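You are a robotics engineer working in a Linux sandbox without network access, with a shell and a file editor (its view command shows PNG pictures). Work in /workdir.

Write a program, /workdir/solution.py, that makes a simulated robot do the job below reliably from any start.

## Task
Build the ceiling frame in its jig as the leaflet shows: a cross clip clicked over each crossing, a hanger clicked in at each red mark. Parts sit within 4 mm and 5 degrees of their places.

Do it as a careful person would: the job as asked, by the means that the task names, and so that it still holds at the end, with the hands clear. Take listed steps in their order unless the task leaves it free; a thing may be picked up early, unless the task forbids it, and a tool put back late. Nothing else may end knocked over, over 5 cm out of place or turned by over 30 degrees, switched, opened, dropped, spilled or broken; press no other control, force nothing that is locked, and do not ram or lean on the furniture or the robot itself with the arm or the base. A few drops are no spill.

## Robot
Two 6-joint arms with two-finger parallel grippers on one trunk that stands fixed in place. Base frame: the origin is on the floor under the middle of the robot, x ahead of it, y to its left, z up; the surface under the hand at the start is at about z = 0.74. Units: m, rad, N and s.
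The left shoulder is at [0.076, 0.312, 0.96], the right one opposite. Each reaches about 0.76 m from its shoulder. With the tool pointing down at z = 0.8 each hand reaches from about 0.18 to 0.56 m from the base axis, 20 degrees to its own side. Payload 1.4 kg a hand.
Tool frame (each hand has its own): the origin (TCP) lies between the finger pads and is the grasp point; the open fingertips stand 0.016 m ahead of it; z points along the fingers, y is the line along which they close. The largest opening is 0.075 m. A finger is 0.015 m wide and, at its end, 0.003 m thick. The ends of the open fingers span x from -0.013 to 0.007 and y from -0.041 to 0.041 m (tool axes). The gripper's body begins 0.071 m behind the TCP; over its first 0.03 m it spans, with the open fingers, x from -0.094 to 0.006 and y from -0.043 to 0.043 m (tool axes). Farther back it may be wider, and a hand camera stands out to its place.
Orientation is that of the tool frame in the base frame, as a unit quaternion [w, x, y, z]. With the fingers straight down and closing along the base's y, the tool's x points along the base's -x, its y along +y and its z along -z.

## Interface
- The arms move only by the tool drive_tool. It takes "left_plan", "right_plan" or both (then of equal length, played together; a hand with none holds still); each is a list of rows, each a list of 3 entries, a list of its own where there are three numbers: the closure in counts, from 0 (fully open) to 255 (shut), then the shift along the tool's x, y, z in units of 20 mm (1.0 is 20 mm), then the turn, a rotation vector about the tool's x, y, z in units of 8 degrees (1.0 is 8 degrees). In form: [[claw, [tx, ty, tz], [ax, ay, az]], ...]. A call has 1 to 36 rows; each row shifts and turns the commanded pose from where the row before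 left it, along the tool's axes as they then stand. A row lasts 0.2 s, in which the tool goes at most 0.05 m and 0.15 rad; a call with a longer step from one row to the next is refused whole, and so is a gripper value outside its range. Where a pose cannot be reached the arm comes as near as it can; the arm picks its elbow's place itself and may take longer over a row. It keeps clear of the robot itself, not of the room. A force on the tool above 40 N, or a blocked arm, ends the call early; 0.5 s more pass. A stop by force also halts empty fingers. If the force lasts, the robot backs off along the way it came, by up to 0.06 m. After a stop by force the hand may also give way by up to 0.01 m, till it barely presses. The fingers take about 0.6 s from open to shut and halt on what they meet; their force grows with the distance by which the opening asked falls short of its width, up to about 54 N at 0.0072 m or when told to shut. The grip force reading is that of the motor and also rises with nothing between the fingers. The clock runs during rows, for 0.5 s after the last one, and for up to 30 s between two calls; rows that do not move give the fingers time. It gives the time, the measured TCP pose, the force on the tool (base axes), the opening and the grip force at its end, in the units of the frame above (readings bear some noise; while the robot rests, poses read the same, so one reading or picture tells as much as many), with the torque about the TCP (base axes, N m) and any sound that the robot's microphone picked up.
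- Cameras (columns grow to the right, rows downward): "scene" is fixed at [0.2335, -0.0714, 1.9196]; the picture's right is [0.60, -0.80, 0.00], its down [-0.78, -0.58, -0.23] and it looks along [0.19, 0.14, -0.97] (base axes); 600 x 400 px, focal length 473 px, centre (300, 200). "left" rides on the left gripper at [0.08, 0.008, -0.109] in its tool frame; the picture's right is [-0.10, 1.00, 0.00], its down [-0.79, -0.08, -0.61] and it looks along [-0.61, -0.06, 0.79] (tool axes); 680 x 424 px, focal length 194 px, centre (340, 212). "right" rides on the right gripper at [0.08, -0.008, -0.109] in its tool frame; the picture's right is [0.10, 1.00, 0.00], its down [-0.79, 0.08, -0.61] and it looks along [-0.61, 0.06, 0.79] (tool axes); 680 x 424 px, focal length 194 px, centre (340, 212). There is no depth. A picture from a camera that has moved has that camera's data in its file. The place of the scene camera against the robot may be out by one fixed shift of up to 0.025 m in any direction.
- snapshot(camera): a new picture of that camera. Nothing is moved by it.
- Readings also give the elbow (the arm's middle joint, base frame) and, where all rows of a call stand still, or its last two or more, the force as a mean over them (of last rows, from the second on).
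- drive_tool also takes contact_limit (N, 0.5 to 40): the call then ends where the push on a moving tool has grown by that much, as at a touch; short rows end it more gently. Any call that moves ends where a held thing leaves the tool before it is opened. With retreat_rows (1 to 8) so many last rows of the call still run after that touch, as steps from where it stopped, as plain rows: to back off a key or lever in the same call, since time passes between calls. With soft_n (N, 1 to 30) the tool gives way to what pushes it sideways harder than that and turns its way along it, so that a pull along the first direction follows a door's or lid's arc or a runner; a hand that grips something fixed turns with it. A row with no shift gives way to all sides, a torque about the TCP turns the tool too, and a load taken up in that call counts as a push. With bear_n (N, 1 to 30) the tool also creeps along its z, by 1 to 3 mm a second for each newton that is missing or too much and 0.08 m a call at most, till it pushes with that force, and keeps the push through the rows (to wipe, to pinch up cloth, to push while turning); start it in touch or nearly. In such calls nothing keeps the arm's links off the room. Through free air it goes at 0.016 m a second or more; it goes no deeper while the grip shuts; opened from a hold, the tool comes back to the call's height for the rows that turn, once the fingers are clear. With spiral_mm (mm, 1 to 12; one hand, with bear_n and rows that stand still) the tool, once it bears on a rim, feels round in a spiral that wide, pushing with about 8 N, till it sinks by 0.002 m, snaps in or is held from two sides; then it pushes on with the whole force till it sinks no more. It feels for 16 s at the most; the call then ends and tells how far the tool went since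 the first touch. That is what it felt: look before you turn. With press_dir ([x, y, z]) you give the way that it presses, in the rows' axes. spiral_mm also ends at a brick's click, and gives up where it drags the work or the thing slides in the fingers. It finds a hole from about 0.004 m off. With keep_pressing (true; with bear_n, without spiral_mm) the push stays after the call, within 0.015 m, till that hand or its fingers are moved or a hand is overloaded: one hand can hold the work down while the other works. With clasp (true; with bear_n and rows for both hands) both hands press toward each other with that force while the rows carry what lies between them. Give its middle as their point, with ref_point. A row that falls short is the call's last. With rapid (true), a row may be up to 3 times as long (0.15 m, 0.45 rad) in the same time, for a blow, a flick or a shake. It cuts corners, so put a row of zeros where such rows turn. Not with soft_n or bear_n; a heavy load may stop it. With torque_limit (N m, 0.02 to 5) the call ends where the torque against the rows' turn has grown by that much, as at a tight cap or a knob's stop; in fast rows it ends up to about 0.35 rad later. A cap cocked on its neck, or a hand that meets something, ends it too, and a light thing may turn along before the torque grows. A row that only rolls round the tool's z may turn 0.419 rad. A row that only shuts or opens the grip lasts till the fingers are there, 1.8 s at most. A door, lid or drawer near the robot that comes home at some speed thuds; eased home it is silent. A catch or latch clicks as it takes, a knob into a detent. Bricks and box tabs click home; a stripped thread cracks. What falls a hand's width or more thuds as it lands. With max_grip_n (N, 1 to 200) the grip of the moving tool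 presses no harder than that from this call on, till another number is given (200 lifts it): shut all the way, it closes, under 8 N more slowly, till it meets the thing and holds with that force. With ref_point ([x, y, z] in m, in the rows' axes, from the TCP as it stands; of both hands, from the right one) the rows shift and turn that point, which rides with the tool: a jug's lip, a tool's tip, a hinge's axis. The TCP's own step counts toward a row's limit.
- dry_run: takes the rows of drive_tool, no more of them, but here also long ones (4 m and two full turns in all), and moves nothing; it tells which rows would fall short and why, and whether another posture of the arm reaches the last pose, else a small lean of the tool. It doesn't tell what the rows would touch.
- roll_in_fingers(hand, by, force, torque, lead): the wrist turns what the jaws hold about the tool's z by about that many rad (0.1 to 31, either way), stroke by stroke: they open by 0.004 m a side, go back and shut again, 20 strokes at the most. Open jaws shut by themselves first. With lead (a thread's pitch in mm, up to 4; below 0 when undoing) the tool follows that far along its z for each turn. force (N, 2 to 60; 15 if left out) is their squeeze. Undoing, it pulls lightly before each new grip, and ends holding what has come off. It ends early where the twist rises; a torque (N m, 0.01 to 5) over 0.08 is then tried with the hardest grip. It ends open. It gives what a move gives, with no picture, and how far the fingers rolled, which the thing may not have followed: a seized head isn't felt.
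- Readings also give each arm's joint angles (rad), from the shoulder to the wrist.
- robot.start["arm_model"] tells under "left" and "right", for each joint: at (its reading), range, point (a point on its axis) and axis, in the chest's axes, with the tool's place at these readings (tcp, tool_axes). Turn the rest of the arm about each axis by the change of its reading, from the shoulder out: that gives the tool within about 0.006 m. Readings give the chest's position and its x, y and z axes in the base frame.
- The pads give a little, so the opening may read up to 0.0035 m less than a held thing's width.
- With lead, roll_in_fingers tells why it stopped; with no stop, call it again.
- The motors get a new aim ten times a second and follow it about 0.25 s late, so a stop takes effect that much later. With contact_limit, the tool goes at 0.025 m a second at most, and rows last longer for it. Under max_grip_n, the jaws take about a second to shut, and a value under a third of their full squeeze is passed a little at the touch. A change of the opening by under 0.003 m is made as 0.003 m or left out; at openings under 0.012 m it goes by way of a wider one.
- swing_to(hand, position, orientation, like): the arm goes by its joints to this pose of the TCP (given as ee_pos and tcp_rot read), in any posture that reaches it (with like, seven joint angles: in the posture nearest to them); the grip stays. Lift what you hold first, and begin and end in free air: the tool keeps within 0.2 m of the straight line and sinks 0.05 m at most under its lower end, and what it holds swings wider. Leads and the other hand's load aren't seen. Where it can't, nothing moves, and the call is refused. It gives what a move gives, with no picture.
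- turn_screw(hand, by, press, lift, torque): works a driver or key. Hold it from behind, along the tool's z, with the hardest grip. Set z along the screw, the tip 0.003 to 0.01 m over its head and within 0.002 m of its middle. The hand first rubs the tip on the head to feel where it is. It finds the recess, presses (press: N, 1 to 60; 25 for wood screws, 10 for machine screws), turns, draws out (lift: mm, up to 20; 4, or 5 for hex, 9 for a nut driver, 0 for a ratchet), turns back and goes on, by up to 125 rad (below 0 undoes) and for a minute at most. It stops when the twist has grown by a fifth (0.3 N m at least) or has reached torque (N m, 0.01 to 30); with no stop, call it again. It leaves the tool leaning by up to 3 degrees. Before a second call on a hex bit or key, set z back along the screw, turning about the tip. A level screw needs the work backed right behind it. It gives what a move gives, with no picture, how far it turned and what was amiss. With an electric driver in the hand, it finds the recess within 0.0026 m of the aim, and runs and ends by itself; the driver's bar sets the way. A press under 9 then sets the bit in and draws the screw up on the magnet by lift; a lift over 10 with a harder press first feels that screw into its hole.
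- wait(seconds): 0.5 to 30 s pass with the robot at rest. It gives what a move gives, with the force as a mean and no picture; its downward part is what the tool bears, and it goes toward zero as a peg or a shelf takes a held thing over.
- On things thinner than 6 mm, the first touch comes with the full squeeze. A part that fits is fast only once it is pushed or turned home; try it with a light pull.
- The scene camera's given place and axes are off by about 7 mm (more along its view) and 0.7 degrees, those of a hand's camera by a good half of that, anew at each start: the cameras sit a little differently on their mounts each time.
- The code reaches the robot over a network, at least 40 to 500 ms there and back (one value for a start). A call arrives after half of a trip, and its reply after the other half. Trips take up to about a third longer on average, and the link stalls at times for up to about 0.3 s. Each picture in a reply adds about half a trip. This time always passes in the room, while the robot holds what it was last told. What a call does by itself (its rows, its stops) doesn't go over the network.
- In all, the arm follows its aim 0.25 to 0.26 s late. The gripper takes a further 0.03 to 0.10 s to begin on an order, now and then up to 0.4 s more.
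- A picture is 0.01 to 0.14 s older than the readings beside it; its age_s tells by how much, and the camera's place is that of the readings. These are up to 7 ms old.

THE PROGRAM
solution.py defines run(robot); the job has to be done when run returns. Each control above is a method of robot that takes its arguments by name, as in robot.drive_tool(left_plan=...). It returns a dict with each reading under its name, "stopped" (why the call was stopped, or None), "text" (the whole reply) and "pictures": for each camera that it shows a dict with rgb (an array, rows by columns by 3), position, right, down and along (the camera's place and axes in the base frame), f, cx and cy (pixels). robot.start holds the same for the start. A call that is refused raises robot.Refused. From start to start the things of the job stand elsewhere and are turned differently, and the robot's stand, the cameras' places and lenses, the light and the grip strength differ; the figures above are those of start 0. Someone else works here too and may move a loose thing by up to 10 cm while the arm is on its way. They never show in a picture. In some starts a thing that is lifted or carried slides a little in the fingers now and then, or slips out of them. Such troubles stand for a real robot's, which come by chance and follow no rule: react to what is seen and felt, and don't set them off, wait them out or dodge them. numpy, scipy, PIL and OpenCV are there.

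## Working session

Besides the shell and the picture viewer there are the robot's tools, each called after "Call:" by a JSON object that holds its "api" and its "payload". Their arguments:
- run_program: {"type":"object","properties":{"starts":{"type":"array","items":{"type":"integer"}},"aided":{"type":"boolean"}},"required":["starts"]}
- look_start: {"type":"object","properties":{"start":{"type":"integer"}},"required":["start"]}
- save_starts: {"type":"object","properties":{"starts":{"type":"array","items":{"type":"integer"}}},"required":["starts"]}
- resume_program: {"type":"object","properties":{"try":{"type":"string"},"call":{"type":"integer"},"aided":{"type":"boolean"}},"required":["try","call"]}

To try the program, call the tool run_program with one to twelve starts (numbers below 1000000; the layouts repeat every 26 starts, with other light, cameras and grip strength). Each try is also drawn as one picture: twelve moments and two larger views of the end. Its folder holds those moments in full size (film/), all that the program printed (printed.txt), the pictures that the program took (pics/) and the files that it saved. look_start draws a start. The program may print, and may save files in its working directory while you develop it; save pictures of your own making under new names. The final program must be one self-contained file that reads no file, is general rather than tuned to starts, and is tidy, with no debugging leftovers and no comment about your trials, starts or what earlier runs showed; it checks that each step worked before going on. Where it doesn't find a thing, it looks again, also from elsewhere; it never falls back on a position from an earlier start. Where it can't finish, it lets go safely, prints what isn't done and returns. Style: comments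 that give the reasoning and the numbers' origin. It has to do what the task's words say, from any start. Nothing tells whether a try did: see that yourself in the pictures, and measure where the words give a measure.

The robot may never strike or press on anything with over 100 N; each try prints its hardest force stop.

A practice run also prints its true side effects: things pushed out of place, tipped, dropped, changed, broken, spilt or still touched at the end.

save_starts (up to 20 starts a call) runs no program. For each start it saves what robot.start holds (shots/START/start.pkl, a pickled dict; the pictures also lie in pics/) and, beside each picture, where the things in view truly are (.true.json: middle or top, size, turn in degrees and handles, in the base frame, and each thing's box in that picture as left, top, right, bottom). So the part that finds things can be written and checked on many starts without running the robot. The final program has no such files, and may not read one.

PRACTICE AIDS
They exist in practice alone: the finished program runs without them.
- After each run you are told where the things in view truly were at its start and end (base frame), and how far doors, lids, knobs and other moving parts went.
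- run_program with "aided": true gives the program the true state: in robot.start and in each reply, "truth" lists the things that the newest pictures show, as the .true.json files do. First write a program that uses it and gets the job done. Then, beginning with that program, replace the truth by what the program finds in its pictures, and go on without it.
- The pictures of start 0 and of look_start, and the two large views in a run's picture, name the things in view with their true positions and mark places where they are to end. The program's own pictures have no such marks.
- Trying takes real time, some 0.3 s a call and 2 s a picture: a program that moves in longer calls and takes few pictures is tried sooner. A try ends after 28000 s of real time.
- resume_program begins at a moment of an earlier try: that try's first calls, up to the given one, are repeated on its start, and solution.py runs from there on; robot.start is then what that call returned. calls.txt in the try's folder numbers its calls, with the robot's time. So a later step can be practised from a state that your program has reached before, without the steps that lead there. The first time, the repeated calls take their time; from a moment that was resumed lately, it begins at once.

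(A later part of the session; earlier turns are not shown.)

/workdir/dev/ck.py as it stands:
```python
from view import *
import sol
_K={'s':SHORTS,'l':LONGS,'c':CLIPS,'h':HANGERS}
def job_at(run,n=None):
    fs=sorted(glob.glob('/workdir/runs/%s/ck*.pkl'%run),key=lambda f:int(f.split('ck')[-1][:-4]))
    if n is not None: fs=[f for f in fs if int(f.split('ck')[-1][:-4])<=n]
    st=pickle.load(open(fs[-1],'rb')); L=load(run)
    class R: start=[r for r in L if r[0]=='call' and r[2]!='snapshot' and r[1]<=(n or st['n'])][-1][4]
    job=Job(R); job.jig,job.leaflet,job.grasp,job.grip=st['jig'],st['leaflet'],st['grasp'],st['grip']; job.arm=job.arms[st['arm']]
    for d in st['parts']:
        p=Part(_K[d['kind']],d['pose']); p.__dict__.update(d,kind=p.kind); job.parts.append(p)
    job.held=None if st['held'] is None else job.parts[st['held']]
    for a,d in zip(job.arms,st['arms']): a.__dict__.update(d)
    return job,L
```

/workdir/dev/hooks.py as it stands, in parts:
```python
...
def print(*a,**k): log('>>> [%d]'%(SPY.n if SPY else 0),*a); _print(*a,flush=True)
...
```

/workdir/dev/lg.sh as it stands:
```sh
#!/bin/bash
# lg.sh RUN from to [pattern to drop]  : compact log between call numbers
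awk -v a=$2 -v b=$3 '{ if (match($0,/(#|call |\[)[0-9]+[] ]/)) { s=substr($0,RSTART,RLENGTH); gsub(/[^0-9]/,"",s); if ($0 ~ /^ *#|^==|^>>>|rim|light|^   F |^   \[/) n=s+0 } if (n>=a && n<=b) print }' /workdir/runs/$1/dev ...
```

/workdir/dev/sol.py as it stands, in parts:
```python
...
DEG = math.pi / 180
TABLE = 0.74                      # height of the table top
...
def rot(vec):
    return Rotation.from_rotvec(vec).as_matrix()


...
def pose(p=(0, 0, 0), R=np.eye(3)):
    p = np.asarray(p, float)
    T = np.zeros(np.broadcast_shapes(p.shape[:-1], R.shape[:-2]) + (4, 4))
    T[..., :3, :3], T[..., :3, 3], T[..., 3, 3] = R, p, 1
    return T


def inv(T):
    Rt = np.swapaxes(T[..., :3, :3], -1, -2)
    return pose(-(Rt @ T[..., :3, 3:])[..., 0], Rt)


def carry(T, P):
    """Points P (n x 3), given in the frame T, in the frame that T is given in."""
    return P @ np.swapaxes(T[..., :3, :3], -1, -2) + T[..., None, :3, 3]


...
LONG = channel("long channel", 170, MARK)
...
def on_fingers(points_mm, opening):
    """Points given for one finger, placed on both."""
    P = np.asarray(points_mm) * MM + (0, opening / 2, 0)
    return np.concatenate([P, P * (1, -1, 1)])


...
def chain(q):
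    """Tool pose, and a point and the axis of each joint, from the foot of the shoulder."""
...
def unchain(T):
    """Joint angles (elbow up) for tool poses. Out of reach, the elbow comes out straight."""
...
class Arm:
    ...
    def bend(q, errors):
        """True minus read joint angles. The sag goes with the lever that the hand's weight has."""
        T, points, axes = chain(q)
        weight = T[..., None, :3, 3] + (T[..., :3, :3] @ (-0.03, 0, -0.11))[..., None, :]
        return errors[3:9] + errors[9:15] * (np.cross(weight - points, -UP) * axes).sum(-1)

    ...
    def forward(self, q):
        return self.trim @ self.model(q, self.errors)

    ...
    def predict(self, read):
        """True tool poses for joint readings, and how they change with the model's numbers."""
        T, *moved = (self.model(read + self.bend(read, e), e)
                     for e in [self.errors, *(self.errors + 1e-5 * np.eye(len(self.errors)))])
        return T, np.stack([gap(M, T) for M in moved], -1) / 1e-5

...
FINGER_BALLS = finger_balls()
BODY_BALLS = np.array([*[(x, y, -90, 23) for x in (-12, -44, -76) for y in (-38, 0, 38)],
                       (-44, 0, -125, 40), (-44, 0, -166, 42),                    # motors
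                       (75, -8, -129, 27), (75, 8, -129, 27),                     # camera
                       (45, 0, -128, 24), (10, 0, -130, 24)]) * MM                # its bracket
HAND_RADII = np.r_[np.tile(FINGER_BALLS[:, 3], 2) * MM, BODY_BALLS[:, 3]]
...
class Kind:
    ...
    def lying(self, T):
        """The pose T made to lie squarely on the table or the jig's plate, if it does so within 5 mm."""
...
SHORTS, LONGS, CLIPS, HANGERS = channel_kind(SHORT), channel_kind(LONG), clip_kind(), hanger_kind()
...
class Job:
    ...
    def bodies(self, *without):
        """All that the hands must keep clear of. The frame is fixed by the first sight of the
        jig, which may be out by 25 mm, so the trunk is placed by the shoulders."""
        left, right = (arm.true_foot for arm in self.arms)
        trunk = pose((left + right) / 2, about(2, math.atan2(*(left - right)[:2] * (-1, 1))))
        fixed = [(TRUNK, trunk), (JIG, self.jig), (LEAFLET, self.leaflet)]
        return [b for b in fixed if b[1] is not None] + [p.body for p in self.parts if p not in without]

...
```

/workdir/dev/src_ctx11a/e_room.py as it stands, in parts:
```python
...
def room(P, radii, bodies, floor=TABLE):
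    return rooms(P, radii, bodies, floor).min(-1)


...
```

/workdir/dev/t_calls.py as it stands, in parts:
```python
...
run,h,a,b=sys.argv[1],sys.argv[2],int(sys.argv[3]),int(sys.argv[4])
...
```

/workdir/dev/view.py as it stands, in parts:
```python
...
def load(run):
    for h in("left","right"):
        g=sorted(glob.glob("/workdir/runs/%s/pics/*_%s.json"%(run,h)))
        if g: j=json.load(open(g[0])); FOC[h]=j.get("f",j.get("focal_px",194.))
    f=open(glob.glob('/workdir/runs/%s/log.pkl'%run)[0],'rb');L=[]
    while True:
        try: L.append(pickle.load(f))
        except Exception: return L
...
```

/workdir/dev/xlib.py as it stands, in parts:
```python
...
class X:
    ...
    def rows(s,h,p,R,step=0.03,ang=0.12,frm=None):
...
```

```bash
cd /workdir && dev/lg.sh 025_start104 118 140 | head -40; echo ------; dev/lg.sh 025_start124 600 900 "#[0-9]* observe\|#[0-9]* fit\|down\| F \|light" | head -150
```

```text
 #121 part long  sc 0.85 seen 0.63 odd 0.7 [-0.8 0.4 -0.2] [0.1 0.2 -0.]
 #121 part long  sc 0.78 seen 0.37 odd 0.9 [-0.7 0.6 -0.4] [-0.1 0. -0.3]
 #123 part long  sc 0.81 seen 0.57 odd 1.2 [0.5 0.1 -0.8] [0.1 -0. -0.1]
 #127 fit long  sc 0.78 seen 0.50 odd 0.8 [-0.3 0.3 -1.5] [0.2 0.2 0.1]
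 #127 fit long  sc 0.78 seen 0.50 odd 0.3 [-0.3 0.3 -1.5] [0.2 0.2 0.1]
picked 0.0466 [1.4 0.1 -0.8 0.2 -0.4 -0.1]
== call 127 t 251 : stepped, seated 3/15
to seat [-60. -0. 30.] up 1.0 lean 15
 #129 fit long  sc 0.73 seen 0.52 odd 1.5 [0.6 -0.6 -5.2] [0.7 -0.6 -1.1]
 #129 fit long  sc 0.73 seen 0.52 odd 0.9 [0.6 -0.5 -5.2] [0.7 -0.6 -1.1]
 aim [22.8 -63.8 -0.4 -9.8 -1.7 -8.4] worst 86.9 29.5 seat [0. 0.]
 [131] stopped in row 10 (right hand): the arm was blocked; the commanded pose is now the measured one
>>> [131] Trouble: stopped in row 10 (right hand): the arm was blocked; the commanded pose is now the measured one
to stopover [81. -242. 0.] up 1.0 lean 14
 #135 fit long  sc 0.80 seen 0.48 odd 1.2 [-0. -0. 1.] [0.3 -3.4 -0.8]
 #135 fit long  sc 0.80 seen 0.48 odd 0.7 [-0. -0. 1.] [0.3 -3.4 -0.8]
------
>>> [603] Trouble: a hanger does not go in
to stopover [-22. -283. 0.] up 1.0 lean 9
 #613 part hanger sc 0.76 seen 0.54 odd 1.4 [-1.4 0.7 0.8] [-0.3 0. -0.4]
== call 613 t 1143 : stepped, seated 11/15
 final long  0.7 [0.6 1.2]
 final long  0.71 [0.7 1.2]
 final short  0.75 [1.8 3.]
 final short  0.7 [1.7 1.]
 final short  0.77 [0.7 3.3]
 final clip 0.82 [0.9 3.6]
 final clip 0.84 [2.6 4.]
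 final clip 0.85 [0.6 1.7]
 final clip 0.83 [2. 3.9]
 final clip 0.81 [1.8 3.3]
 final clip 0.86 [2.2 2.6]
== call 620 t 1158 : stepped, seated 11/15
picking hanger right [0.39, -0.329, 0.793] lean 0 [0. 0. 45.] 12
 #623 part hanger sc 0.80 seen 0.55 odd 0.9 [-0.6 -1.5 0.6] [-0.1 0.1 0.2]
 #625 part hanger sc 0.80 seen 0.54 odd 0.7 [0.2 -0.2 0.5] [-0. -0.1 0.2]
picked 0.0111 [1. -0.2 -3. 0.1 -1.2 -0.1]
== call 629 t 1174 : stepped, seated 11/15
to seat [60. -62. 31.] up 1.0 lean 1
 #631 part long  sc 0.72 seen 0.21 odd 1.3 [0.6 0.7 -0.3] [1.4 1.2 0.]
 aim [-1.3 -1.6 2.6 -0.3 -0. -0.1] worst 2.1 2.7 seat [-0.4 0.2]
 #633 part long  sc 0.69 seen 0.22 odd 1.1 [-0.6 0.1 0.3] [0.8 1.5 -0.]
 aim [0.6 -0.3 -1. 1. 0.1 1.2] worst 1.2 1.3 seat [-0. 0.]
== call 633 t 1182 : aimed, seated 11/15
 seen [-0.1 1.7 3.9 -1. -0.3 -1.] 2.1 4.3
 [641] heard: snap
== call 644 t 1206 : stepped, seated 12/15
picking hanger right [0.337, -0.433, 0.753] lean 6 [0. 0. 60.] 12
 #647 part hanger sc 0.84 seen 0.49 odd 1.8 [-3.3 -1.7 0.7] [-0.1 -0.4 0.4]
 #649 part hanger sc 0.85 seen 0.49 odd 1.4 [-0.3 0.6 -0.3] [0. -0.4 -0.]
picked 0.011 [-0.3 0.1 -1.6 0.2 1. -0.1]
== call 653 t 1221 : stepped, seated 12/15
to stopover [-13. -464. 18.] up -0.1 lean 7
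 #661 part hanger sc 0.86 seen 0.49 odd 1.1 [-1.3 2.1 0.5] [0.2 -0. -0.4]
== call 661 t 1234 : stepped, seated 12/15
picking hanger right [0.412, -0.461, 0.753] lean 43 [-3. 0. 45.] 12
 #664 part hanger sc 0.84 seen 0.50 odd 1.9 [1.8 2.2 1.9] [-0.3 0.2 0.]
 #664 part hanger sc 0.71 seen 0.62 odd 3.0 [1.8 4. -1.9] [0.1 -0.6 -0.6]
 #666 part hanger sc 0.85 seen 0.49 odd 0.9 [-0.2 -0.3 -0.] [-0.3 0.2 0.1]
 opening 0.0348 0.012 False
>>> [670] Trouble: the fingers did not close on a hanger
picking hanger right [0.413, -0.459, 0.753] lean 36 [-3. 0. 90.] 12
 #674 part hanger sc 0.86 seen 0.50 odd 0.8 [-0.5 -0.1 -0.3] [-0.2 0.2 -0.1]
 #676 part hanger sc 0.87 seen 0.49 odd 1.3 [-1. 0.3 -0.7] [-0.2 0.2 -0.1]
picked 0.0111 [0.2 0.3 2.5 -0.1 -0.9 -0.3]
== call 681 t 1262 : stepped, seated 12/15
to stopover [-57. 261. 0.] up 1.0 lean 61
 #689 part hanger sc 0.77 seen 0.44 odd 2.0 [1. -3.1 0.3] [0.4 0.4 -0.4]
== call 689 t 1279 : stepped, seated 12/15
picking hanger left [0.381, 0.211, 0.793] lean 15 [0. 0. 60.] 15
 #693 part hanger sc 0.82 seen 0.54 odd 1.1 [-1.2 1. 0.3] [-0.1 -0.3 0.1]
 #695 part hanger sc 0.84 seen 0.54 odd 1.5 [0.5 -0.3 0.1] [-0.2 -0.4 0.]
picked 0.0142 [0. 0.8 -1.4 1.1 -0.7 0.2]
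== call 699 t 1299 : stepped, seated 12/15
to seat [60. 62. 31.] up 1.0 lean 14
 #701 part long  sc 0.75 seen 0.47 odd 1.3 [-1. -0.2 -0.5] [0.3 1.1 0.1]
 aim [-2.6 0.7 4.2 -0. 0.2 0.1] worst 2.7 4.2 seat [-1.1 -0.2]
 #704 part long  sc 0.75 seen 0.46 odd 0.2 [0. 0.2 -0.] [0. -0. 0.]
 aim [0.6 -1.3 2.6 0. -0.3 0.2] worst 1.5 2.7 seat [-1.1 -0.]
== call 704 t 1309 : aimed, seated 12/15
 seen [0.3 0.7 2.3 -0.1 0.1 0.] 0.8 2.3
 [713] heard: snap
== call 716 t 1334 : stepped, seated 13/15
picking hanger right [0.463, -0.592, 0.753] lean 24 [0. 0. 45.] 12
 #720 part hanger sc 0.71 seen 0.46 odd 1.7 [-0.1 -4.3 0.2] [-0.5 0. -0.2]
 #720 part hanger sc 0.76 seen 0.64 odd 2.7 [0.8 -1. -1.7] [-0.5 -0.4 -0.1]
 #723 part hanger sc 0.73 seen 0.46 odd 1.5 [-0.1 -0.9 -0.1] [-0.5 0.2 -0.]
picked 0.0112 [3.5 0.3 -3.2 -0.1 0.5 0.7]
== call 727 t 1353 : stepped, seated 13/15
to stopover [46. -252. 18.] up -0.1 lean 24
 #735 part hanger sc 0.77 seen 0.45 odd 2.3 [-3.6 2.8 -1.3] [-0.4 0.1 1.6]
== call 735 t 1366 : stepped, seated 13/15
picking hanger right [0.457, -0.351, 0.753] lean 36 [0. 0. 45.] 12
 #738 part hanger sc 0.87 seen 0.50 odd 0.6 [0.9 0.6 0.4] [0. 0. -0.4]
 #741 part hanger sc 0.88 seen 0.50 odd 0.4 [0.2 -0.1 0.1] [0.2 -0. -0.1]
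picked 0.0112 [0.3 0.5 0. -0.4 -2.2 -0.6]
== call 745 t 1382 : stepped, seated 13/15
to stopover [-36. 264. 0.] up 1.0 lean 62
 #753 part hanger sc 0.73 seen 0.51 odd 1.4 [-1.3 -2.4 -0.5] [0.1 -0.3 0.]
== call 753 t 1399 : stepped, seated 13/15
picking hanger left [0.399, 0.215, 0.793] lean 0 [0. 0. 60.] 15
 #757 part hanger sc 0.81 seen 0.56 odd 1.3 [-1.3 -2.7 0.6] [-0.2 -0.1 -1.3]
 #760 part hanger sc 0.81 seen 0.54 odd 1.3 [0.3 -0.7 0.5] [-0.3 -0.1 -0.1]
picked 0.0141 [0.1 -0.4 -1.5 0.9 0.5 0.2]
== call 764 t 1422 : stepped, seated 13/15
to seat [-60. 62. 31.] up 1.0 lean 1
 #766 part long  sc 0.75 seen 0.54 odd 1.8 [0. 0.3 -0.9] [0.2 -2.9 0.3]
 aim [-1. 0.4 4.5 -0. 0.6 0.9] worst 1.4 4.7 seat [-0.8 0.3]
 #768 part long  sc 0.73 seen 0.55 odd 0.3 [0.1 0.2 -0.3] [-0.2 -0.3 0.]
 aim [-0.2 -0.4 0.7 -0.3 -0.2 -0.1] worst 0.5 0.8 seat [-0.7 0.5]
== call 768 t 1431 : aimed, seated 13/15
 seen [0.3 0.9 2.4 -0.6 -0.6 0.3] 1.0 2.7
 [776] heard: snap
== call 779 t 1453 : stepped, seated 14/15
picking hanger right [0.607, -0.551, 0.753] lean 39 [-14. 0. 1.] 36
 #783 part hanger sc 0.75 seen 0.41 odd 2.1 [2.3 2.9 -1.4] [0.2 -0.4 -0.3]
 #786 part hanger sc 0.81 seen 0.38 odd 1.1 [0.7 0.5 -0.2] [0.1 -0.3 -0.2]
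picked 0.0352 [4.3 -0.5 -2.4 -2.3 1.9 0.2]
== call 790 t 1473 : stepped, seated 14/15
to stopover [-36. -357. 18.] up -0.1 lean 37
 #798 part hanger sc 0.82 seen 0.41 odd 1.6 [0.1 0.6 -0.6] [0.4 -0.2 0.9]
== call 798 t 1486 : stepped, seated 14/15
picking hanger right [0.396, -0.355, 0.753] lean 28 [-3. 0. 60.] 12
 #801 part hanger sc 0.81 seen 0.50 odd 1.1 [1.4 0.7 0.9] [-0.2 0.1 0.1]
 #804 part hanger sc 0.87 seen 0.49 odd 1.9 [-0.4 0.4 0.7] [-0.5 0.3 0.1]
 opening 0.0363 0.012 False
>>> [808] Trouble: the fingers did not close on a hanger
picking hanger right [0.397, -0.354, 0.753] lean 29 [-3. 0. 60.] 12
 #812 part hanger sc 0.86 seen 0.50 odd 0.5 [-1. 0.2 0.] [-0.1 0. -0.3]
 #814 part hanger sc 0.83 seen 0.49 odd 2.0 [-0.3 0.2 -0.2] [-0.5 0.3 0.]
 opening 0.0364 0.012 False
>>> [817] Trouble: the fingers did not close on a hanger
picking hanger right [0.396, -0.353, 0.753] lean 21 [-3. 0. 90.] 12
 #821 part hanger sc 0.87 seen 0.49 odd 0.5 [0.7 -0.3 0.1] [-0.1 0.1 0.]
 #823 part hanger sc 0.88 seen 0.49 odd 0.7 [-0.5 0.4 -0.4] [-0.1 0. 0.]
 opening 0.0351 0.012 False
>>> [826] Trouble: the fingers did not close on a hanger
picking hanger right [0.396, -0.353, 0.753] lean 29 [-3. 0. 60.] 12
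 #830 part hanger sc 0.84 seen 0.50 odd 0.4 [0.1 0. 0.3] [-0.1 0.1 -0.1]
 #832 part hanger sc 0.85 seen 0.49 odd 1.9 [-0.5 -0.1 0.1] [-0.5 0.3 0.]
 opening 0.0355 0.012 False
>>> [835] Trouble: the fingers did not close on a hanger
picking hanger right [0.396, -0.353, 0.753] lean 21 [-3. 0. 90.] 12
 #839 part hanger sc 0.87 seen 0.50 odd 0.3 [0.8 -0.1 0.2] [-0. 0. 0.]
 #841 part hanger sc 0.87 seen 0.49 odd 0.3 [-0. -0.1 -0.] [-0.1 0.1 -0.1]
 opening 0.0354 0.012 False
>>> [844] Trouble: the fingers did not close on a hanger
picking hanger right [0.396, -0.354, 0.753] lean 9 [0. 0. 60.] 12
 #848 part hanger sc 0.87 seen 0.51 odd 1.3 [0.7 0.1 -1.] [-0.1 0.1 0.]
 #850 part hanger sc 0.81 seen 0.55 odd 1.1 [-0.6 -0.9 -1.] [-0. 0. -0.1]
 opening 0.0323 0.012 True
>>> [854] Trouble: the fingers did not close on a hanger
picking hanger right [0.397, -0.355, 0.753] lean 9 [0. 0. 45.] 12
 #858 part hanger sc 0.74 seen 0.48 odd 2.1 [-2.5 -0. 0.] [0.6 -0.2 -1.3]
 #861 part hanger sc 0.70 seen 0.47 odd 2.0 [0.6 1.4 -0.7] [0.5 -0.2 0.2]
picked 0.0111 [0.7 0.1 -2.2 0.3 1.4 -0.2]
== call 865 t 1593 : stepped, seated 14/15
to stopover [-52. -277. 18.] up -0.1 lean 8
 #873 part hanger sc 0.74 seen 0.47 odd 1.9 [-2.2 1.6 1.1] [-0.4 0.2 -0.2]
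== call 873 t 1609 : stepped, seated 14/15
picking hanger right [0.349, -0.372, 0.753] lean 36 [0. 0. 45.] 12
 #876 part hanger sc 0.72 seen 0.55 odd 1.4 [0.5 0.2 0.7] [-0.4 0.1 -0.2]
 #878 part hanger sc 0.73 seen 0.54 odd 1.0 [0. -0.9 0.4] [-0.2 0.1 0.1]
picked 0.0111 [7.3 0.1 -1.8 0.3 -5.2 0.7]
== call 882 t 1626 : stepped, seated 14/15
to stopover [62. -333. 22.] up -0.1 lean 31
 #890 part hanger sc 0.79 seen 0.54 odd 2.5 [-6.3 2.1 -0.9] [-0. -0. -0.]
```

View /workdir/runs/025_start112/film.png

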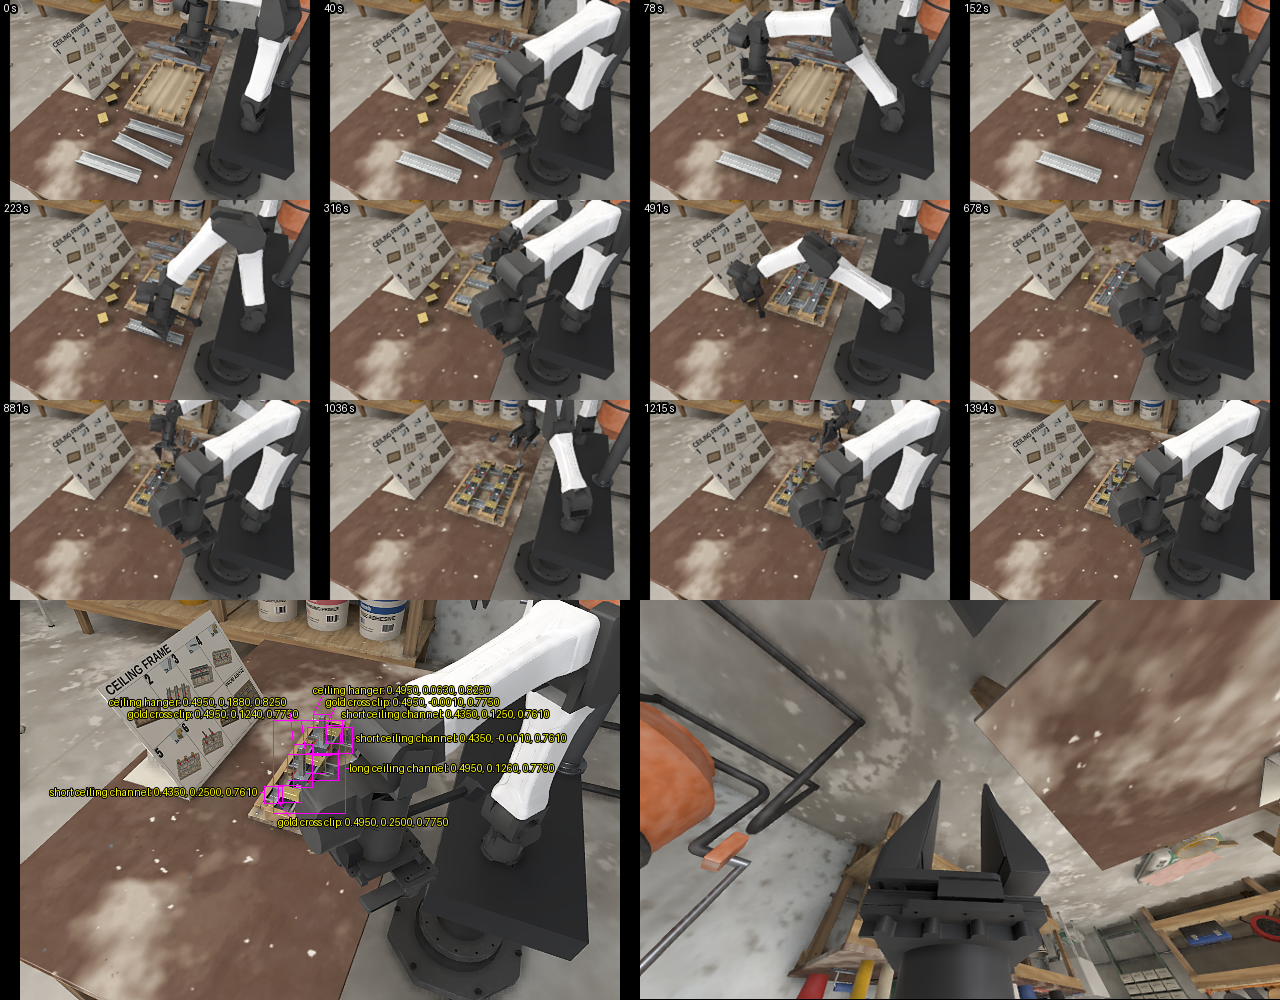

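```bash
cd /workdir/dev && export OMP_NUM_THREADS=1 OPENBLAS_NUM_THREADS=1 && cat t_calls.py | head -20; python - <<'E'
from ck import *
def show(run,a,b):
    L=load(run)
    for r in L:
        if r[0]=='call' and a<=r[1]<=b and r[2]!='snapshot':
            o=r[4]; h='left' if 'left_plan' in r[3] else 'right'; rows=r[3].get(h+'_plan',[])
            print(r[1],h[0],len(rows),'claw',rows[0][0] if rows else None,'t %.1f'%o['t'],np.round(o[h+'_ee_pos'],4),'F',np.round(o[h+'_force']),'op',o[h+'_opening'],o[h+'_gripper_force'],np.round(o[h+'_joint angles'],2),o['stopped'],[l for l in o['text'].split('\n') if not l.startswith(('t:','left','right','chest','stops'))])
np.set_printoptions(linewidth=220,suppress=True)
show('025_start104',124,133); print(); show('025_start124',802,808); show('025_start124',849,854)
E
```

```text
import sys,pickle,numpy as np
np.set_printoptions(precision=3,suppress=True,linewidth=200)
from sol import *
run,h,a,b=sys.argv[1],sys.argv[2],int(sys.argv[3]),int(sys.argv[4])
f=open(f'/workdir/runs/{run}/log.pkl','rb')
while True:
    try: r=pickle.load(f)
    except EOFError: break
    if r[0]=='call' and a<=r[1]<=b and r[2]!='snapshot':
        o=r[4]; kw=r[3]; plan=kw.get(h+'_plan')
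        d=np.array([x[1] for x in plan]).sum(0)*20 if plan else None
        print(r[1],'t %.1f'%o['t'],'rows',plan and len(plan),'sum',np.round(d,1) if plan else '', 'p',np.array(o[h+'_ee_pos']),'q',np.array(o[h+'_joint angles']),'F',np.array(o[h+'_force']),'M',np.array(o[h+'_torque']),(o['stopped'] or '')[:70])
124 r 1 claw 14 t 247.8 [ 0.43 -0.11  0.76] F [-1. -0.  1.] op 0.071 0.1 [0.48 0.72 0.   1.74 0.46 1.74 0.69] None []
125 r 1 claw 255 t 249.5 [ 0.43 -0.11  0.76] F [0. 1. 1.] op 0.0466 53.9 [0.48 0.72 0.   1.74 0.46 1.74 0.69] None []
126 r 2 claw 255 t 250.8 [ 0.42 -0.11  0.79] F [ 0. -0. -3.] op 0.0466 54.0 [0.48 0.67 0.   1.71 0.57 1.74 0.69] None []
128 r 22 claw 255 t 257.5 [0.4  0.05 0.82] F [  3. -11.   3.] op 0.0466 53.6 [ 0.85  1.    0.    0.96  1.06  1.58 -0.52] None []
130 r 11 claw 255 t 261.8 [0.38 0.05 0.81] F [  4. -18.   3.] op 0.0466 53.7 [ 0.87  1.01  0.    0.96  1.08  1.55 -0.57] None []
131 r 10 claw 255 t 265.1 [0.37 0.04 0.82] F [-2. -2. -1.] op 0.0466 54.0 [ 0.89  0.99  0.    1.    1.11  1.59 -0.53] stopped in row 10 (right hand): the arm was blocked; the commanded pose is now the measured one ['stopped in row 10 (right hand): the arm was blocked; the commanded pose is now the measured one']
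132 r 1 claw 255 t 266.2 [0.37 0.04 0.82] F [ 0. -1. -0.] op 0.0466 54.2 [ 0.88  0.99  0.    1.    1.11  1.57 -0.53] None []
133 r 2 claw 255 t 267.4 [0.37 0.05 0.85] F [ 1.  0. -2.] op 0.0466 54.2 [ 0.86  0.96  0.    0.94  1.18  1.52 -0.54] None []

802 r 7 claw 133 t 1496.3 [ 0.43 -0.31  0.79] F [ 4. -0. -1.] op 0.0362 0.0 [ 0.22  1.01  0.    1.31  1.21  1.96 -0.86] None []
803 r 6 claw 133 t 1498.3 [ 0.43 -0.32  0.79] F [ 1.  1. -0.] op 0.0362 0.1 [ 0.21  1.01  0.    1.31  1.2   1.96 -0.87] None []
805 r 6 claw 133 t 1500.7 [ 0.43 -0.32  0.79] F [-0. -1.  0.] op 0.0362 0.1 [ 0.22  1.02  0.    1.29  1.22  1.97 -0.87] None []
806 r 5 claw 133 t 1502.5 [ 0.43 -0.32  0.77] F [1. 2. 6.] op 0.0363 1.0 [ 0.21  1.03  0.    1.34  1.15  1.97 -0.88] None []
807 r 1 claw 146 t 1503.4 [ 0.43 -0.32  0.77] F [1. 1. 6.] op 0.0323 0.7 [ 0.21  1.03  0.    1.34  1.15  1.97 -0.89] None []
808 r 5 claw 146 t 1505.1 [ 0.43 -0.31  0.8 ] F [-2.  0.  0.] op 0.0323 0.1 [ 0.25  1.03  0.    1.25  1.27  1.97 -0.85] None []
849 r 7 claw 133 t 1567.9 [ 0.42 -0.33  0.78] F [-2.  1.  1.] op 0.0355 0.0 [-0.27  0.62  0.    1.89  0.7   1.41  1.73] None []
851 r 5 claw 133 t 1570.2 [ 0.42 -0.33  0.76] F [ 1. -0.  1.] op 0.0355 0.3 [-0.26  0.68  0.    1.91  0.61  1.41  1.73] None []
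852 r 1 claw 255 t 1571.5 [ 0.42 -0.33  0.76] F [ 0. -2.  0.] op 0.0323 54.1 [-0.26  0.68  0.    1.92  0.61  1.41  1.74] None []
853 r 1 claw 133 t 1572.6 [ 0.42 -0.33  0.76] F [-0. -0.  0.] op 0.0363 0.0 [-0.26  0.68  0.    1.92  0.61  1.41  1.74] None []
854 r 2 claw 133 t 1573.7 [ 0.42 -0.33  0.79] F [ 0. -0. -2.] op 0.0363 0.1 [-0.27  0.59  0.    1.91  0.72  1.41  1.74] None []
```

```bash
cd /workdir/dev && export OMP_NUM_THREADS=1 OPENBLAS_NUM_THREADS=1 && sed -n 1,60p view.py | grep -n "argv\|imwrite\|save" ; python view.py 025_start104 127 129 && cp /workdir/v/v.png /tmp/a.png 2>/dev/null; ls -t /workdir/v | head -2; ls /workdir/runs/025_start104/film
```

```text
29:    L=load(sys.argv[1]); tiles=[]; A=sys.argv[2:]; cols=1 if len(A)==1 else 2 if len(A)<=6 else 3; W=1500//cols if cols==1 else 1800//cols
a.png
b.png
00_0s.png
01_37s.png
02_79s.png
03_150s.png
04_222s.png
05_312s.png
06_430s.png
07_592s.png
08_816s.png
09_956s.png
10_1120s.png
11_1294s.png
```

View /workdir/v/a.png

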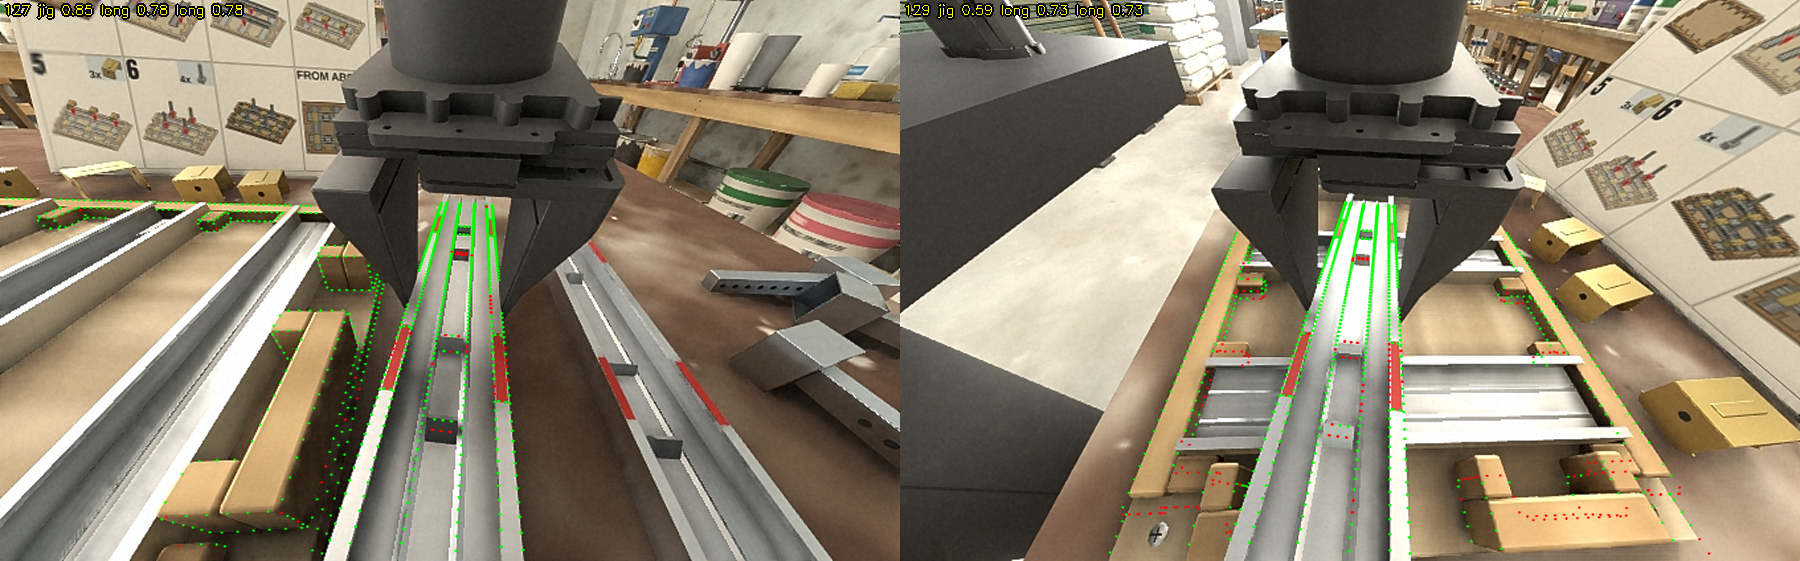

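```bash
cd /workdir/dev && export OMP_NUM_THREADS=1 OPENBLAS_NUM_THREADS=1 && sed -n 55,109p ../src/e_room.py; python - <<'E'
from ck import *
job,L=job_at('025_start104',127); calls={r[1]:r for r in L if r[0]=='call'}; arm=job.arm
arm.trim=np.eye(4)
rows=calls[128][3]['right_plan']; C=chain(arm.aim)[0]
for c,t,a in rows:
    C=C@pose(np.array(t)*.02,rot(np.array(a)*8*DEG)); r=unchain(C); P=arm.forward(r+arm.bend(r,arm.errors))@inv(job.grasp)
    ends=carry(inv(job.jig)@P,np.array([[-.17,0,0],[.17,0,0]]))*1000
    print(ends.round().tolist(), round(1000*room(carry(P,LONG.points)[None],0,job.bodies(job.held))[0]))
E
python view.py 025_start124 804 823 850 861
```

```text
    """Centres and radii of the balls of hand, wrist and forearm at joint angles q (n x 6)."""
    _, joints, axes = chain(q)
    links = [joints[:, 3] + s * (joints[:, 2] - joints[:, 3]) for s in (0, 0.2, 0.4)]
    links.append(joints[:, 4] - 0.065 * axes[:, 4])     # the wrist's motor stands out
    centres = np.concatenate([hand_balls(arm.forward(q), opening), np.stack(links, 1) + arm.true_foot], 1)
    return centres, np.r_[HAND_RADII, [0.045] * 4]


def parked_beside(arm, margin):
    """The other arm as a body, set nearer by a margin."""
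    return PARKED_ARM, pose((0.155 + margin, (margin - 0.435) * arm.side, 1.145 - margin))


def hand_room(arm, q, opening, bodies):
    return room(*arm_balls(arm, q, opening), [*bodies, parked_beside(arm, 0.025)])


def find_route(arm, goal, bodies, load=None):
    """A path of joint angles to the goal angles that keeps 30 mm clear, or as much as it can.
    Towards its ends it may near each body as much as these ends do.

    load holds the points of a carried part, in the tool frame. The lowest route is preferred,
    so that a part that slips has not far to fall."""
    bodies = [*bodies, parked_beside(arm, 0)]
    floor = TABLE + 0.015         # so that it also passes over parts that someone has moved

    def clearance(q):
        free = rooms(*arm_balls(arm, q, arm.opening), bodies, floor)
        return free if load is None else np.c_[free, rooms(carry(arm.forward(q), load), 0, bodies, floor)]

    def lifted(q, height):
        T = arm.forward(q)
        above = arm.backward(raised(T, height))
        if within_limits(above, 0.5):
            return above
        return q - np.eye(6)[1] * height / max(0.3, norm(T[:2, 3] - arm.foot[:2]))

    start = arm.joints
    ends = clearance(np.array([start, goal])) - 2 * MM
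    heights = sorted(((a, b) for a in (0, 0.03, 0.06, 0.1, 0.15) for b in (0, 0.03, 0.06, 0.1, 0.15)), key=sum)
    plain = [[lifted(start, a), lifted(goal, b)] for a, b in heights]
    detours = [[lifted(start, RNG.uniform(0, 0.15)),
                lifted((start + goal) / 2, RNG.uniform(0.05, 0.15)) + RNG.normal(size=6) * (0.1 + k / 300),
                lifted(goal, RNG.uniform(0, 0.15))] for k in range(150)]
    for margin, options in [(0.03, plain), *[(margin, plain + detours) for margin in (0.018, 0.008, 0.002)]]:
        for vias in options:
            path = finely(np.array([start, *vias, goal]))
            steps = norm(np.diff(carry(arm.forward(path), np.zeros((1, 3)) if load is None else load), axis=0))
            way = np.r_[0, np.cumsum(steps.max(1))][:, None]
            need = np.minimum(ends[0] + 5 * margin * way, ends[1] + 5 * margin * (way[-1] - way))
            need = np.minimum(need, margin)
            if within_limits(np.array(vias), -0.5).all() and all(
                    (clearance(path[::k]) >= need[::k]).all() for k in (5, 1)):
                return path
    return None
[[176.0, -267.0, 23.0], [-160.0, -217.0, 34.0]] 16
[[177.0, -266.0, 42.0], [-160.0, -217.0, 52.0]] 19
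[[176.0, -265.0, 78.0], [-161.0, -217.0, 89.0]] 40
[[177.0, -224.0, 74.0], [-162.0, -221.0, 89.0]] 40
[[175.0, -183.0, 71.0], [-162.0, -225.0, 89.0]] 35
[[169.0, -142.0, 68.0], [-160.0, -228.0, 89.0]] 33
[[159.0, -102.0, 65.0], [-155.0, -230.0, 88.0]] 31
[[146.0, -64.0, 62.0], [-148.0, -232.0, 86.0]] 33
[[130.0, -26.0, 60.0], [-140.0, -232.0, 84.0]] 31
[[110.0, 9.0, 58.0], [-131.0, -230.0, 81.0]] 28
[[87.0, 43.0, 56.0], [-120.0, -226.0, 77.0]] 27
[[62.0, 74.0, 55.0], [-108.0, -220.0, 73.0]] 27
[[34.0, 103.0, 54.0], [-96.0, -211.0, 68.0]] 24
[[4.0, 128.0, 53.0], [-84.0, -200.0, 63.0]] 22
[[-27.0, 151.0, 52.0], [-71.0, -186.0, 57.0]] 14
[[-43.0, 161.0, 52.0], [-66.0, -179.0, 55.0]] 12
[[-60.0, 170.0, 52.0], [-60.0, -170.0, 52.0]] 12
[[-53.0, 172.0, 79.0], [-52.0, -168.0, 68.0]] 28
[[-53.0, 172.0, 79.0], [-52.0, -168.0, 68.0]] 28
[[-56.0, 171.0, 70.0], [-55.0, -169.0, 62.0]] 23
[[-58.0, 171.0, 61.0], [-57.0, -169.0, 57.0]] 17
[[-60.0, 170.0, 52.0], [-60.0, -170.0, 52.0]] 12
```

View /workdir/v/a.png

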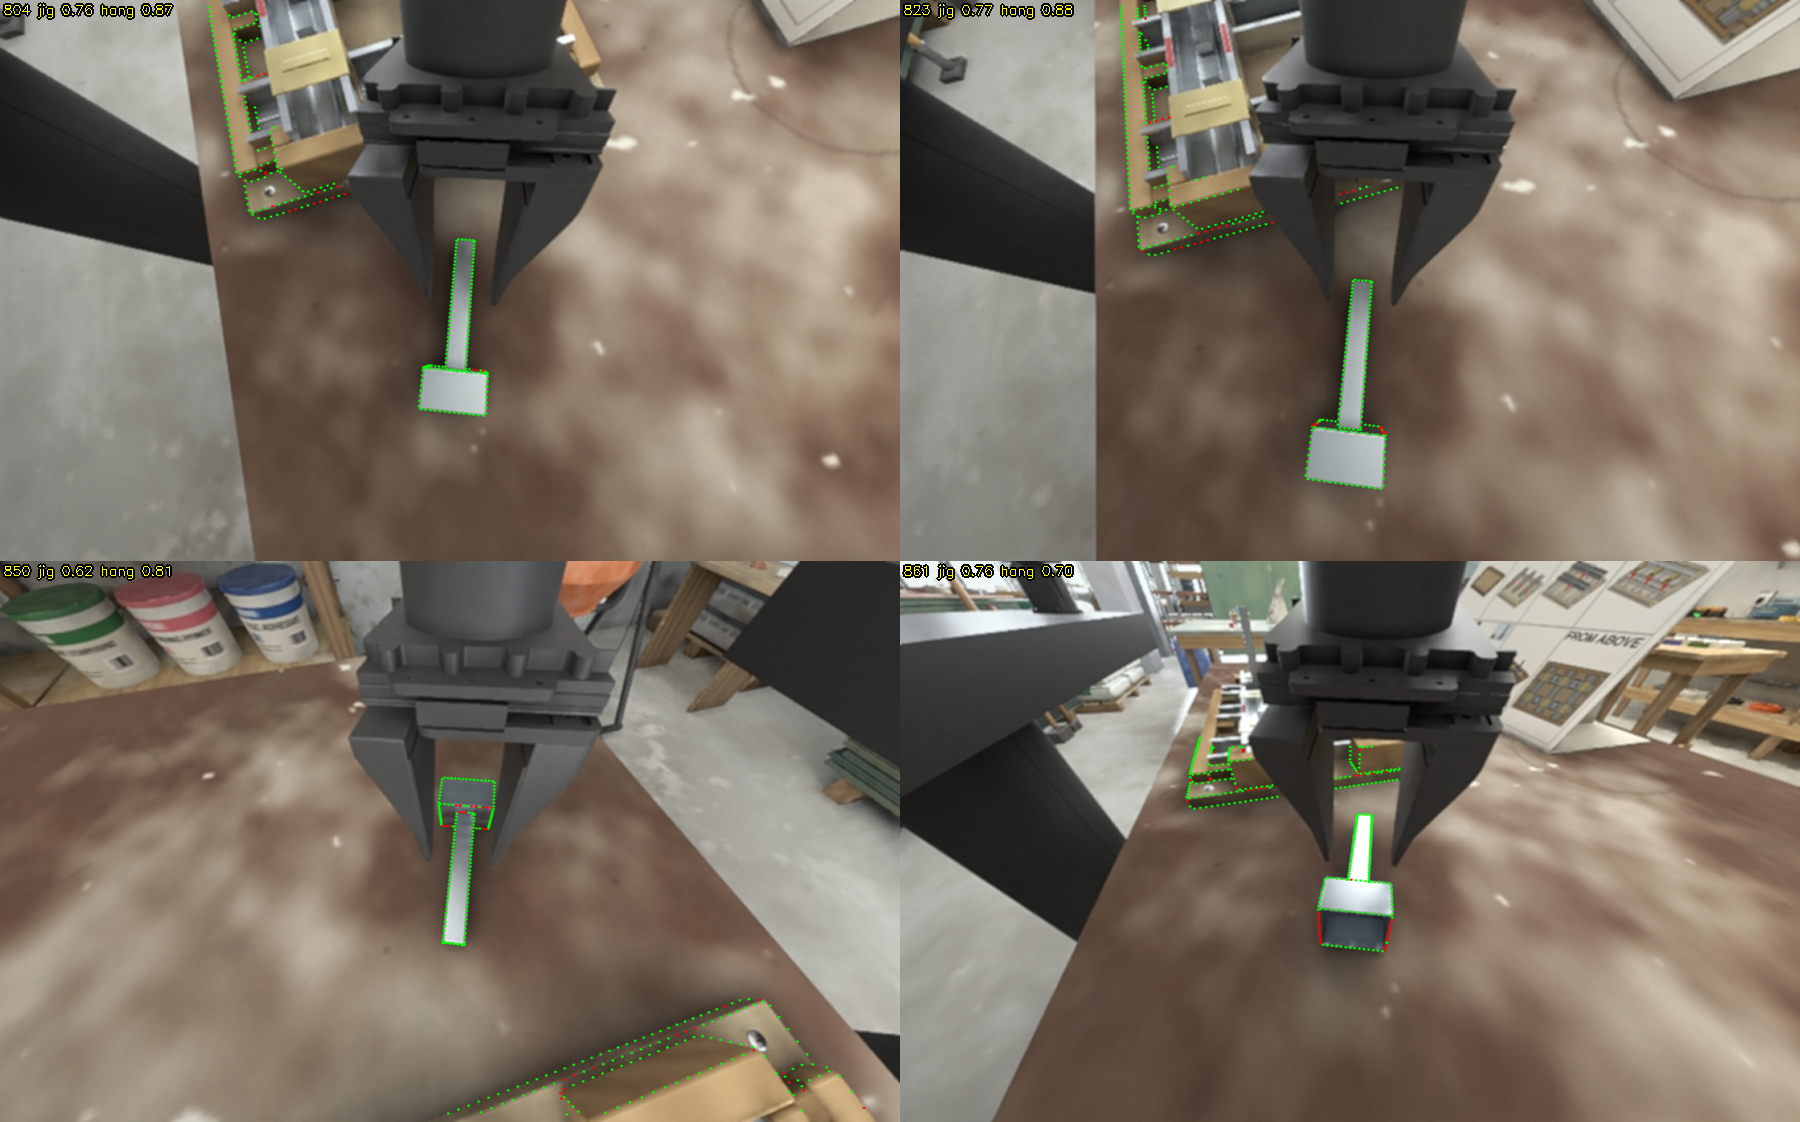

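```bash
cd /workdir/dev && export OMP_NUM_THREADS=1 OPENBLAS_NUM_THREADS=1 && grep camera ../runs/025_start124/dev.txt; grep -h "^camera" ../runs/025_start1*/dev.txt | tr '\n' ';' | cut -c1-900; echo; python - <<'E'
from ck import *
np.set_printoptions(linewidth=220,suppress=True,precision=1)
job,L=job_at('025_start124',798); calls={r[1]:r for r in L if r[0]=='call'}; arm=job.arms[1]; arm.trim=np.eye(4)
pics={r[1]:r for r in L if r[0]=='pic'}
for pid,n in((666,668),(676,678),(804,806),(814,815),(823,824),(832,833),(841,842),(850,851),(861,862)):
    fits=[r for r in L if r[0]=='fit' and r[1]==pid]
    while calls[n+1][3]['right_plan'][0][0]==calls[n][3]['right_plan'][0][0]: n+=1
    job.link.state=calls[n][4]; T0=pics[pid][4]; rq=pics[pid][7]
    M0=arm.predict(rq)[0]; M1=arm.predict(arm.read_joints)[0]
    out=[]
    tip=lambda T:(carry(T,on_fingers(FINGER_BALLS[:,:3],.036))[:,2]-HAND_RADII[:-len(BODY_BALLS)]).min()*1000-TABLE*1000
    out.append('model %.1f'%tip(M1))
    for f in fits:
        if f[2]=='jig': out.append('jig(%.2f,%.2f) %.1f'%(f[8],f[9],tip(job.jig@inv(f[7])@f[3]@inv(M0)@M1)))
        elif f[2]=='hanger': 
            lv=HANGERS.lying(f[7]); out.append('hanger %.1f'%tip(lv@inv(f[7])@f[3]@inv(M0)@M1))
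    print(pid,n,out,np.array(calls[n][4]['right_force']),np.array(calls[n][4]['right_joint angles']),calls[n][4]['right_ee_pos'])
E
```

```text
camera right 0.88 [  86.4   -2.4 -112.8]
camera left 0.93 [  76.2    3.2 -109.1]
camera right 0.96 [  75.4   -4.4 -112.3];camera left 0.95 [  78.5    5.7 -112.1];camera right 0.96 [  77.4  -11.7 -112.3];camera left 0.97 [  75.2    6.5 -111. ];camera right 0.92 [  82.3   -7.7 -111.5];camera left 0.95 [  79.4    6.  -115.4];camera right 0.91 [  75.9   -6.5 -107.7];camera left 0.96 [  85.4    8.  -117.6];camera right 0.95 [  75.5   -4.8 -112.2];camera left 0.94 [  79.4    7.7 -111.6];camera right 0.93 [  80.1   -0.9 -107.6];camera left 0.92 [  79.5    9.  -110.5];camera right 0.96 [  83.9   -9.7 -112.7];camera left 0.9 [  79.9    9.1 -108.3];camera right 0.92 [  76.    -8.9 -102.7];camera left 0.95 [  81.     3.8 -109.9];camera right 0.94 [  80.1   -6.2 -109.9];camera left 0.96 [  81.2   10.5 -117.7];camera right 0.94 [  74.5   -3.7 -103.3];camera left 0.96 [  73.8    8.2 -109.2];camera right 0.88 [  86.4   -2.4 -112.8];camera left 0.93 [  76.2    3.2 -109.1];camera rig
Traceback (most recent call last):
  File "<stdin>", line 7, in <module>
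KeyError: 'right_plan'
```

```bash
cd /workdir/dev && export OMP_NUM_THREADS=1 OPENBLAS_NUM_THREADS=1 && python - <<'E'
from ck import *
np.set_printoptions(linewidth=220,suppress=True,precision=1)
job,L=job_at('025_start124',798); calls={r[1]:r for r in L if r[0]=='call'}; arm=job.arms[1]; arm.trim=np.eye(4)
pics={r[1]:r for r in L if r[0]=='pic'}
claw=lambda n: calls[n][3]['right_plan'][0][0]
for pid in (649,666,676,723,741,804,814,823,832,841,850,861,878):
    fits=[r for r in L if r[0]=='fit' and r[1]==pid]; n=pid+1
    while claw(n+1)==claw(n): n+=1
    job.link.state=calls[n][4]; rq=pics[pid][7]
    M0=arm.predict(rq)[0]; M1=arm.predict(arm.read_joints)[0]
    tip=lambda T:(carry(T,on_fingers(FINGER_BALLS[:,:3],.036))[:,2]-HAND_RADII[:-len(BODY_BALLS)]).min()*1000-TABLE*1000
    out=['model %.1f'%tip(M1)]
    for f in fits:
        if f[2]=='jig': out.append('jig(%.2f,%.2f) %.1f'%(f[8],f[9],tip(job.jig@inv(f[7])@f[3]@inv(M0)@M1)))
        elif f[2]=='hanger': out.append('hanger %.1f'%tip(HANGERS.lying(f[7])@inv(f[7])@f[3]@inv(M0)@M1))
    print(pid,n,out,np.array(calls[n][4]['right_force']),'x.up %.2f'%M1[2,0],calls[n+1][4]['right_opening'])
E
```

```text
649 650 ['model 6.2', 'jig(0.67,0.17) 4.3', 'hanger 4.2'] [0.2 0.3 0.3] x.up 0.10 0.011Traceback (most recent call last):
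  File "<stdin>", line 8, in <module>
  File "<stdin>", line 5, in <lambda>
KeyError: 'right_plan'
```

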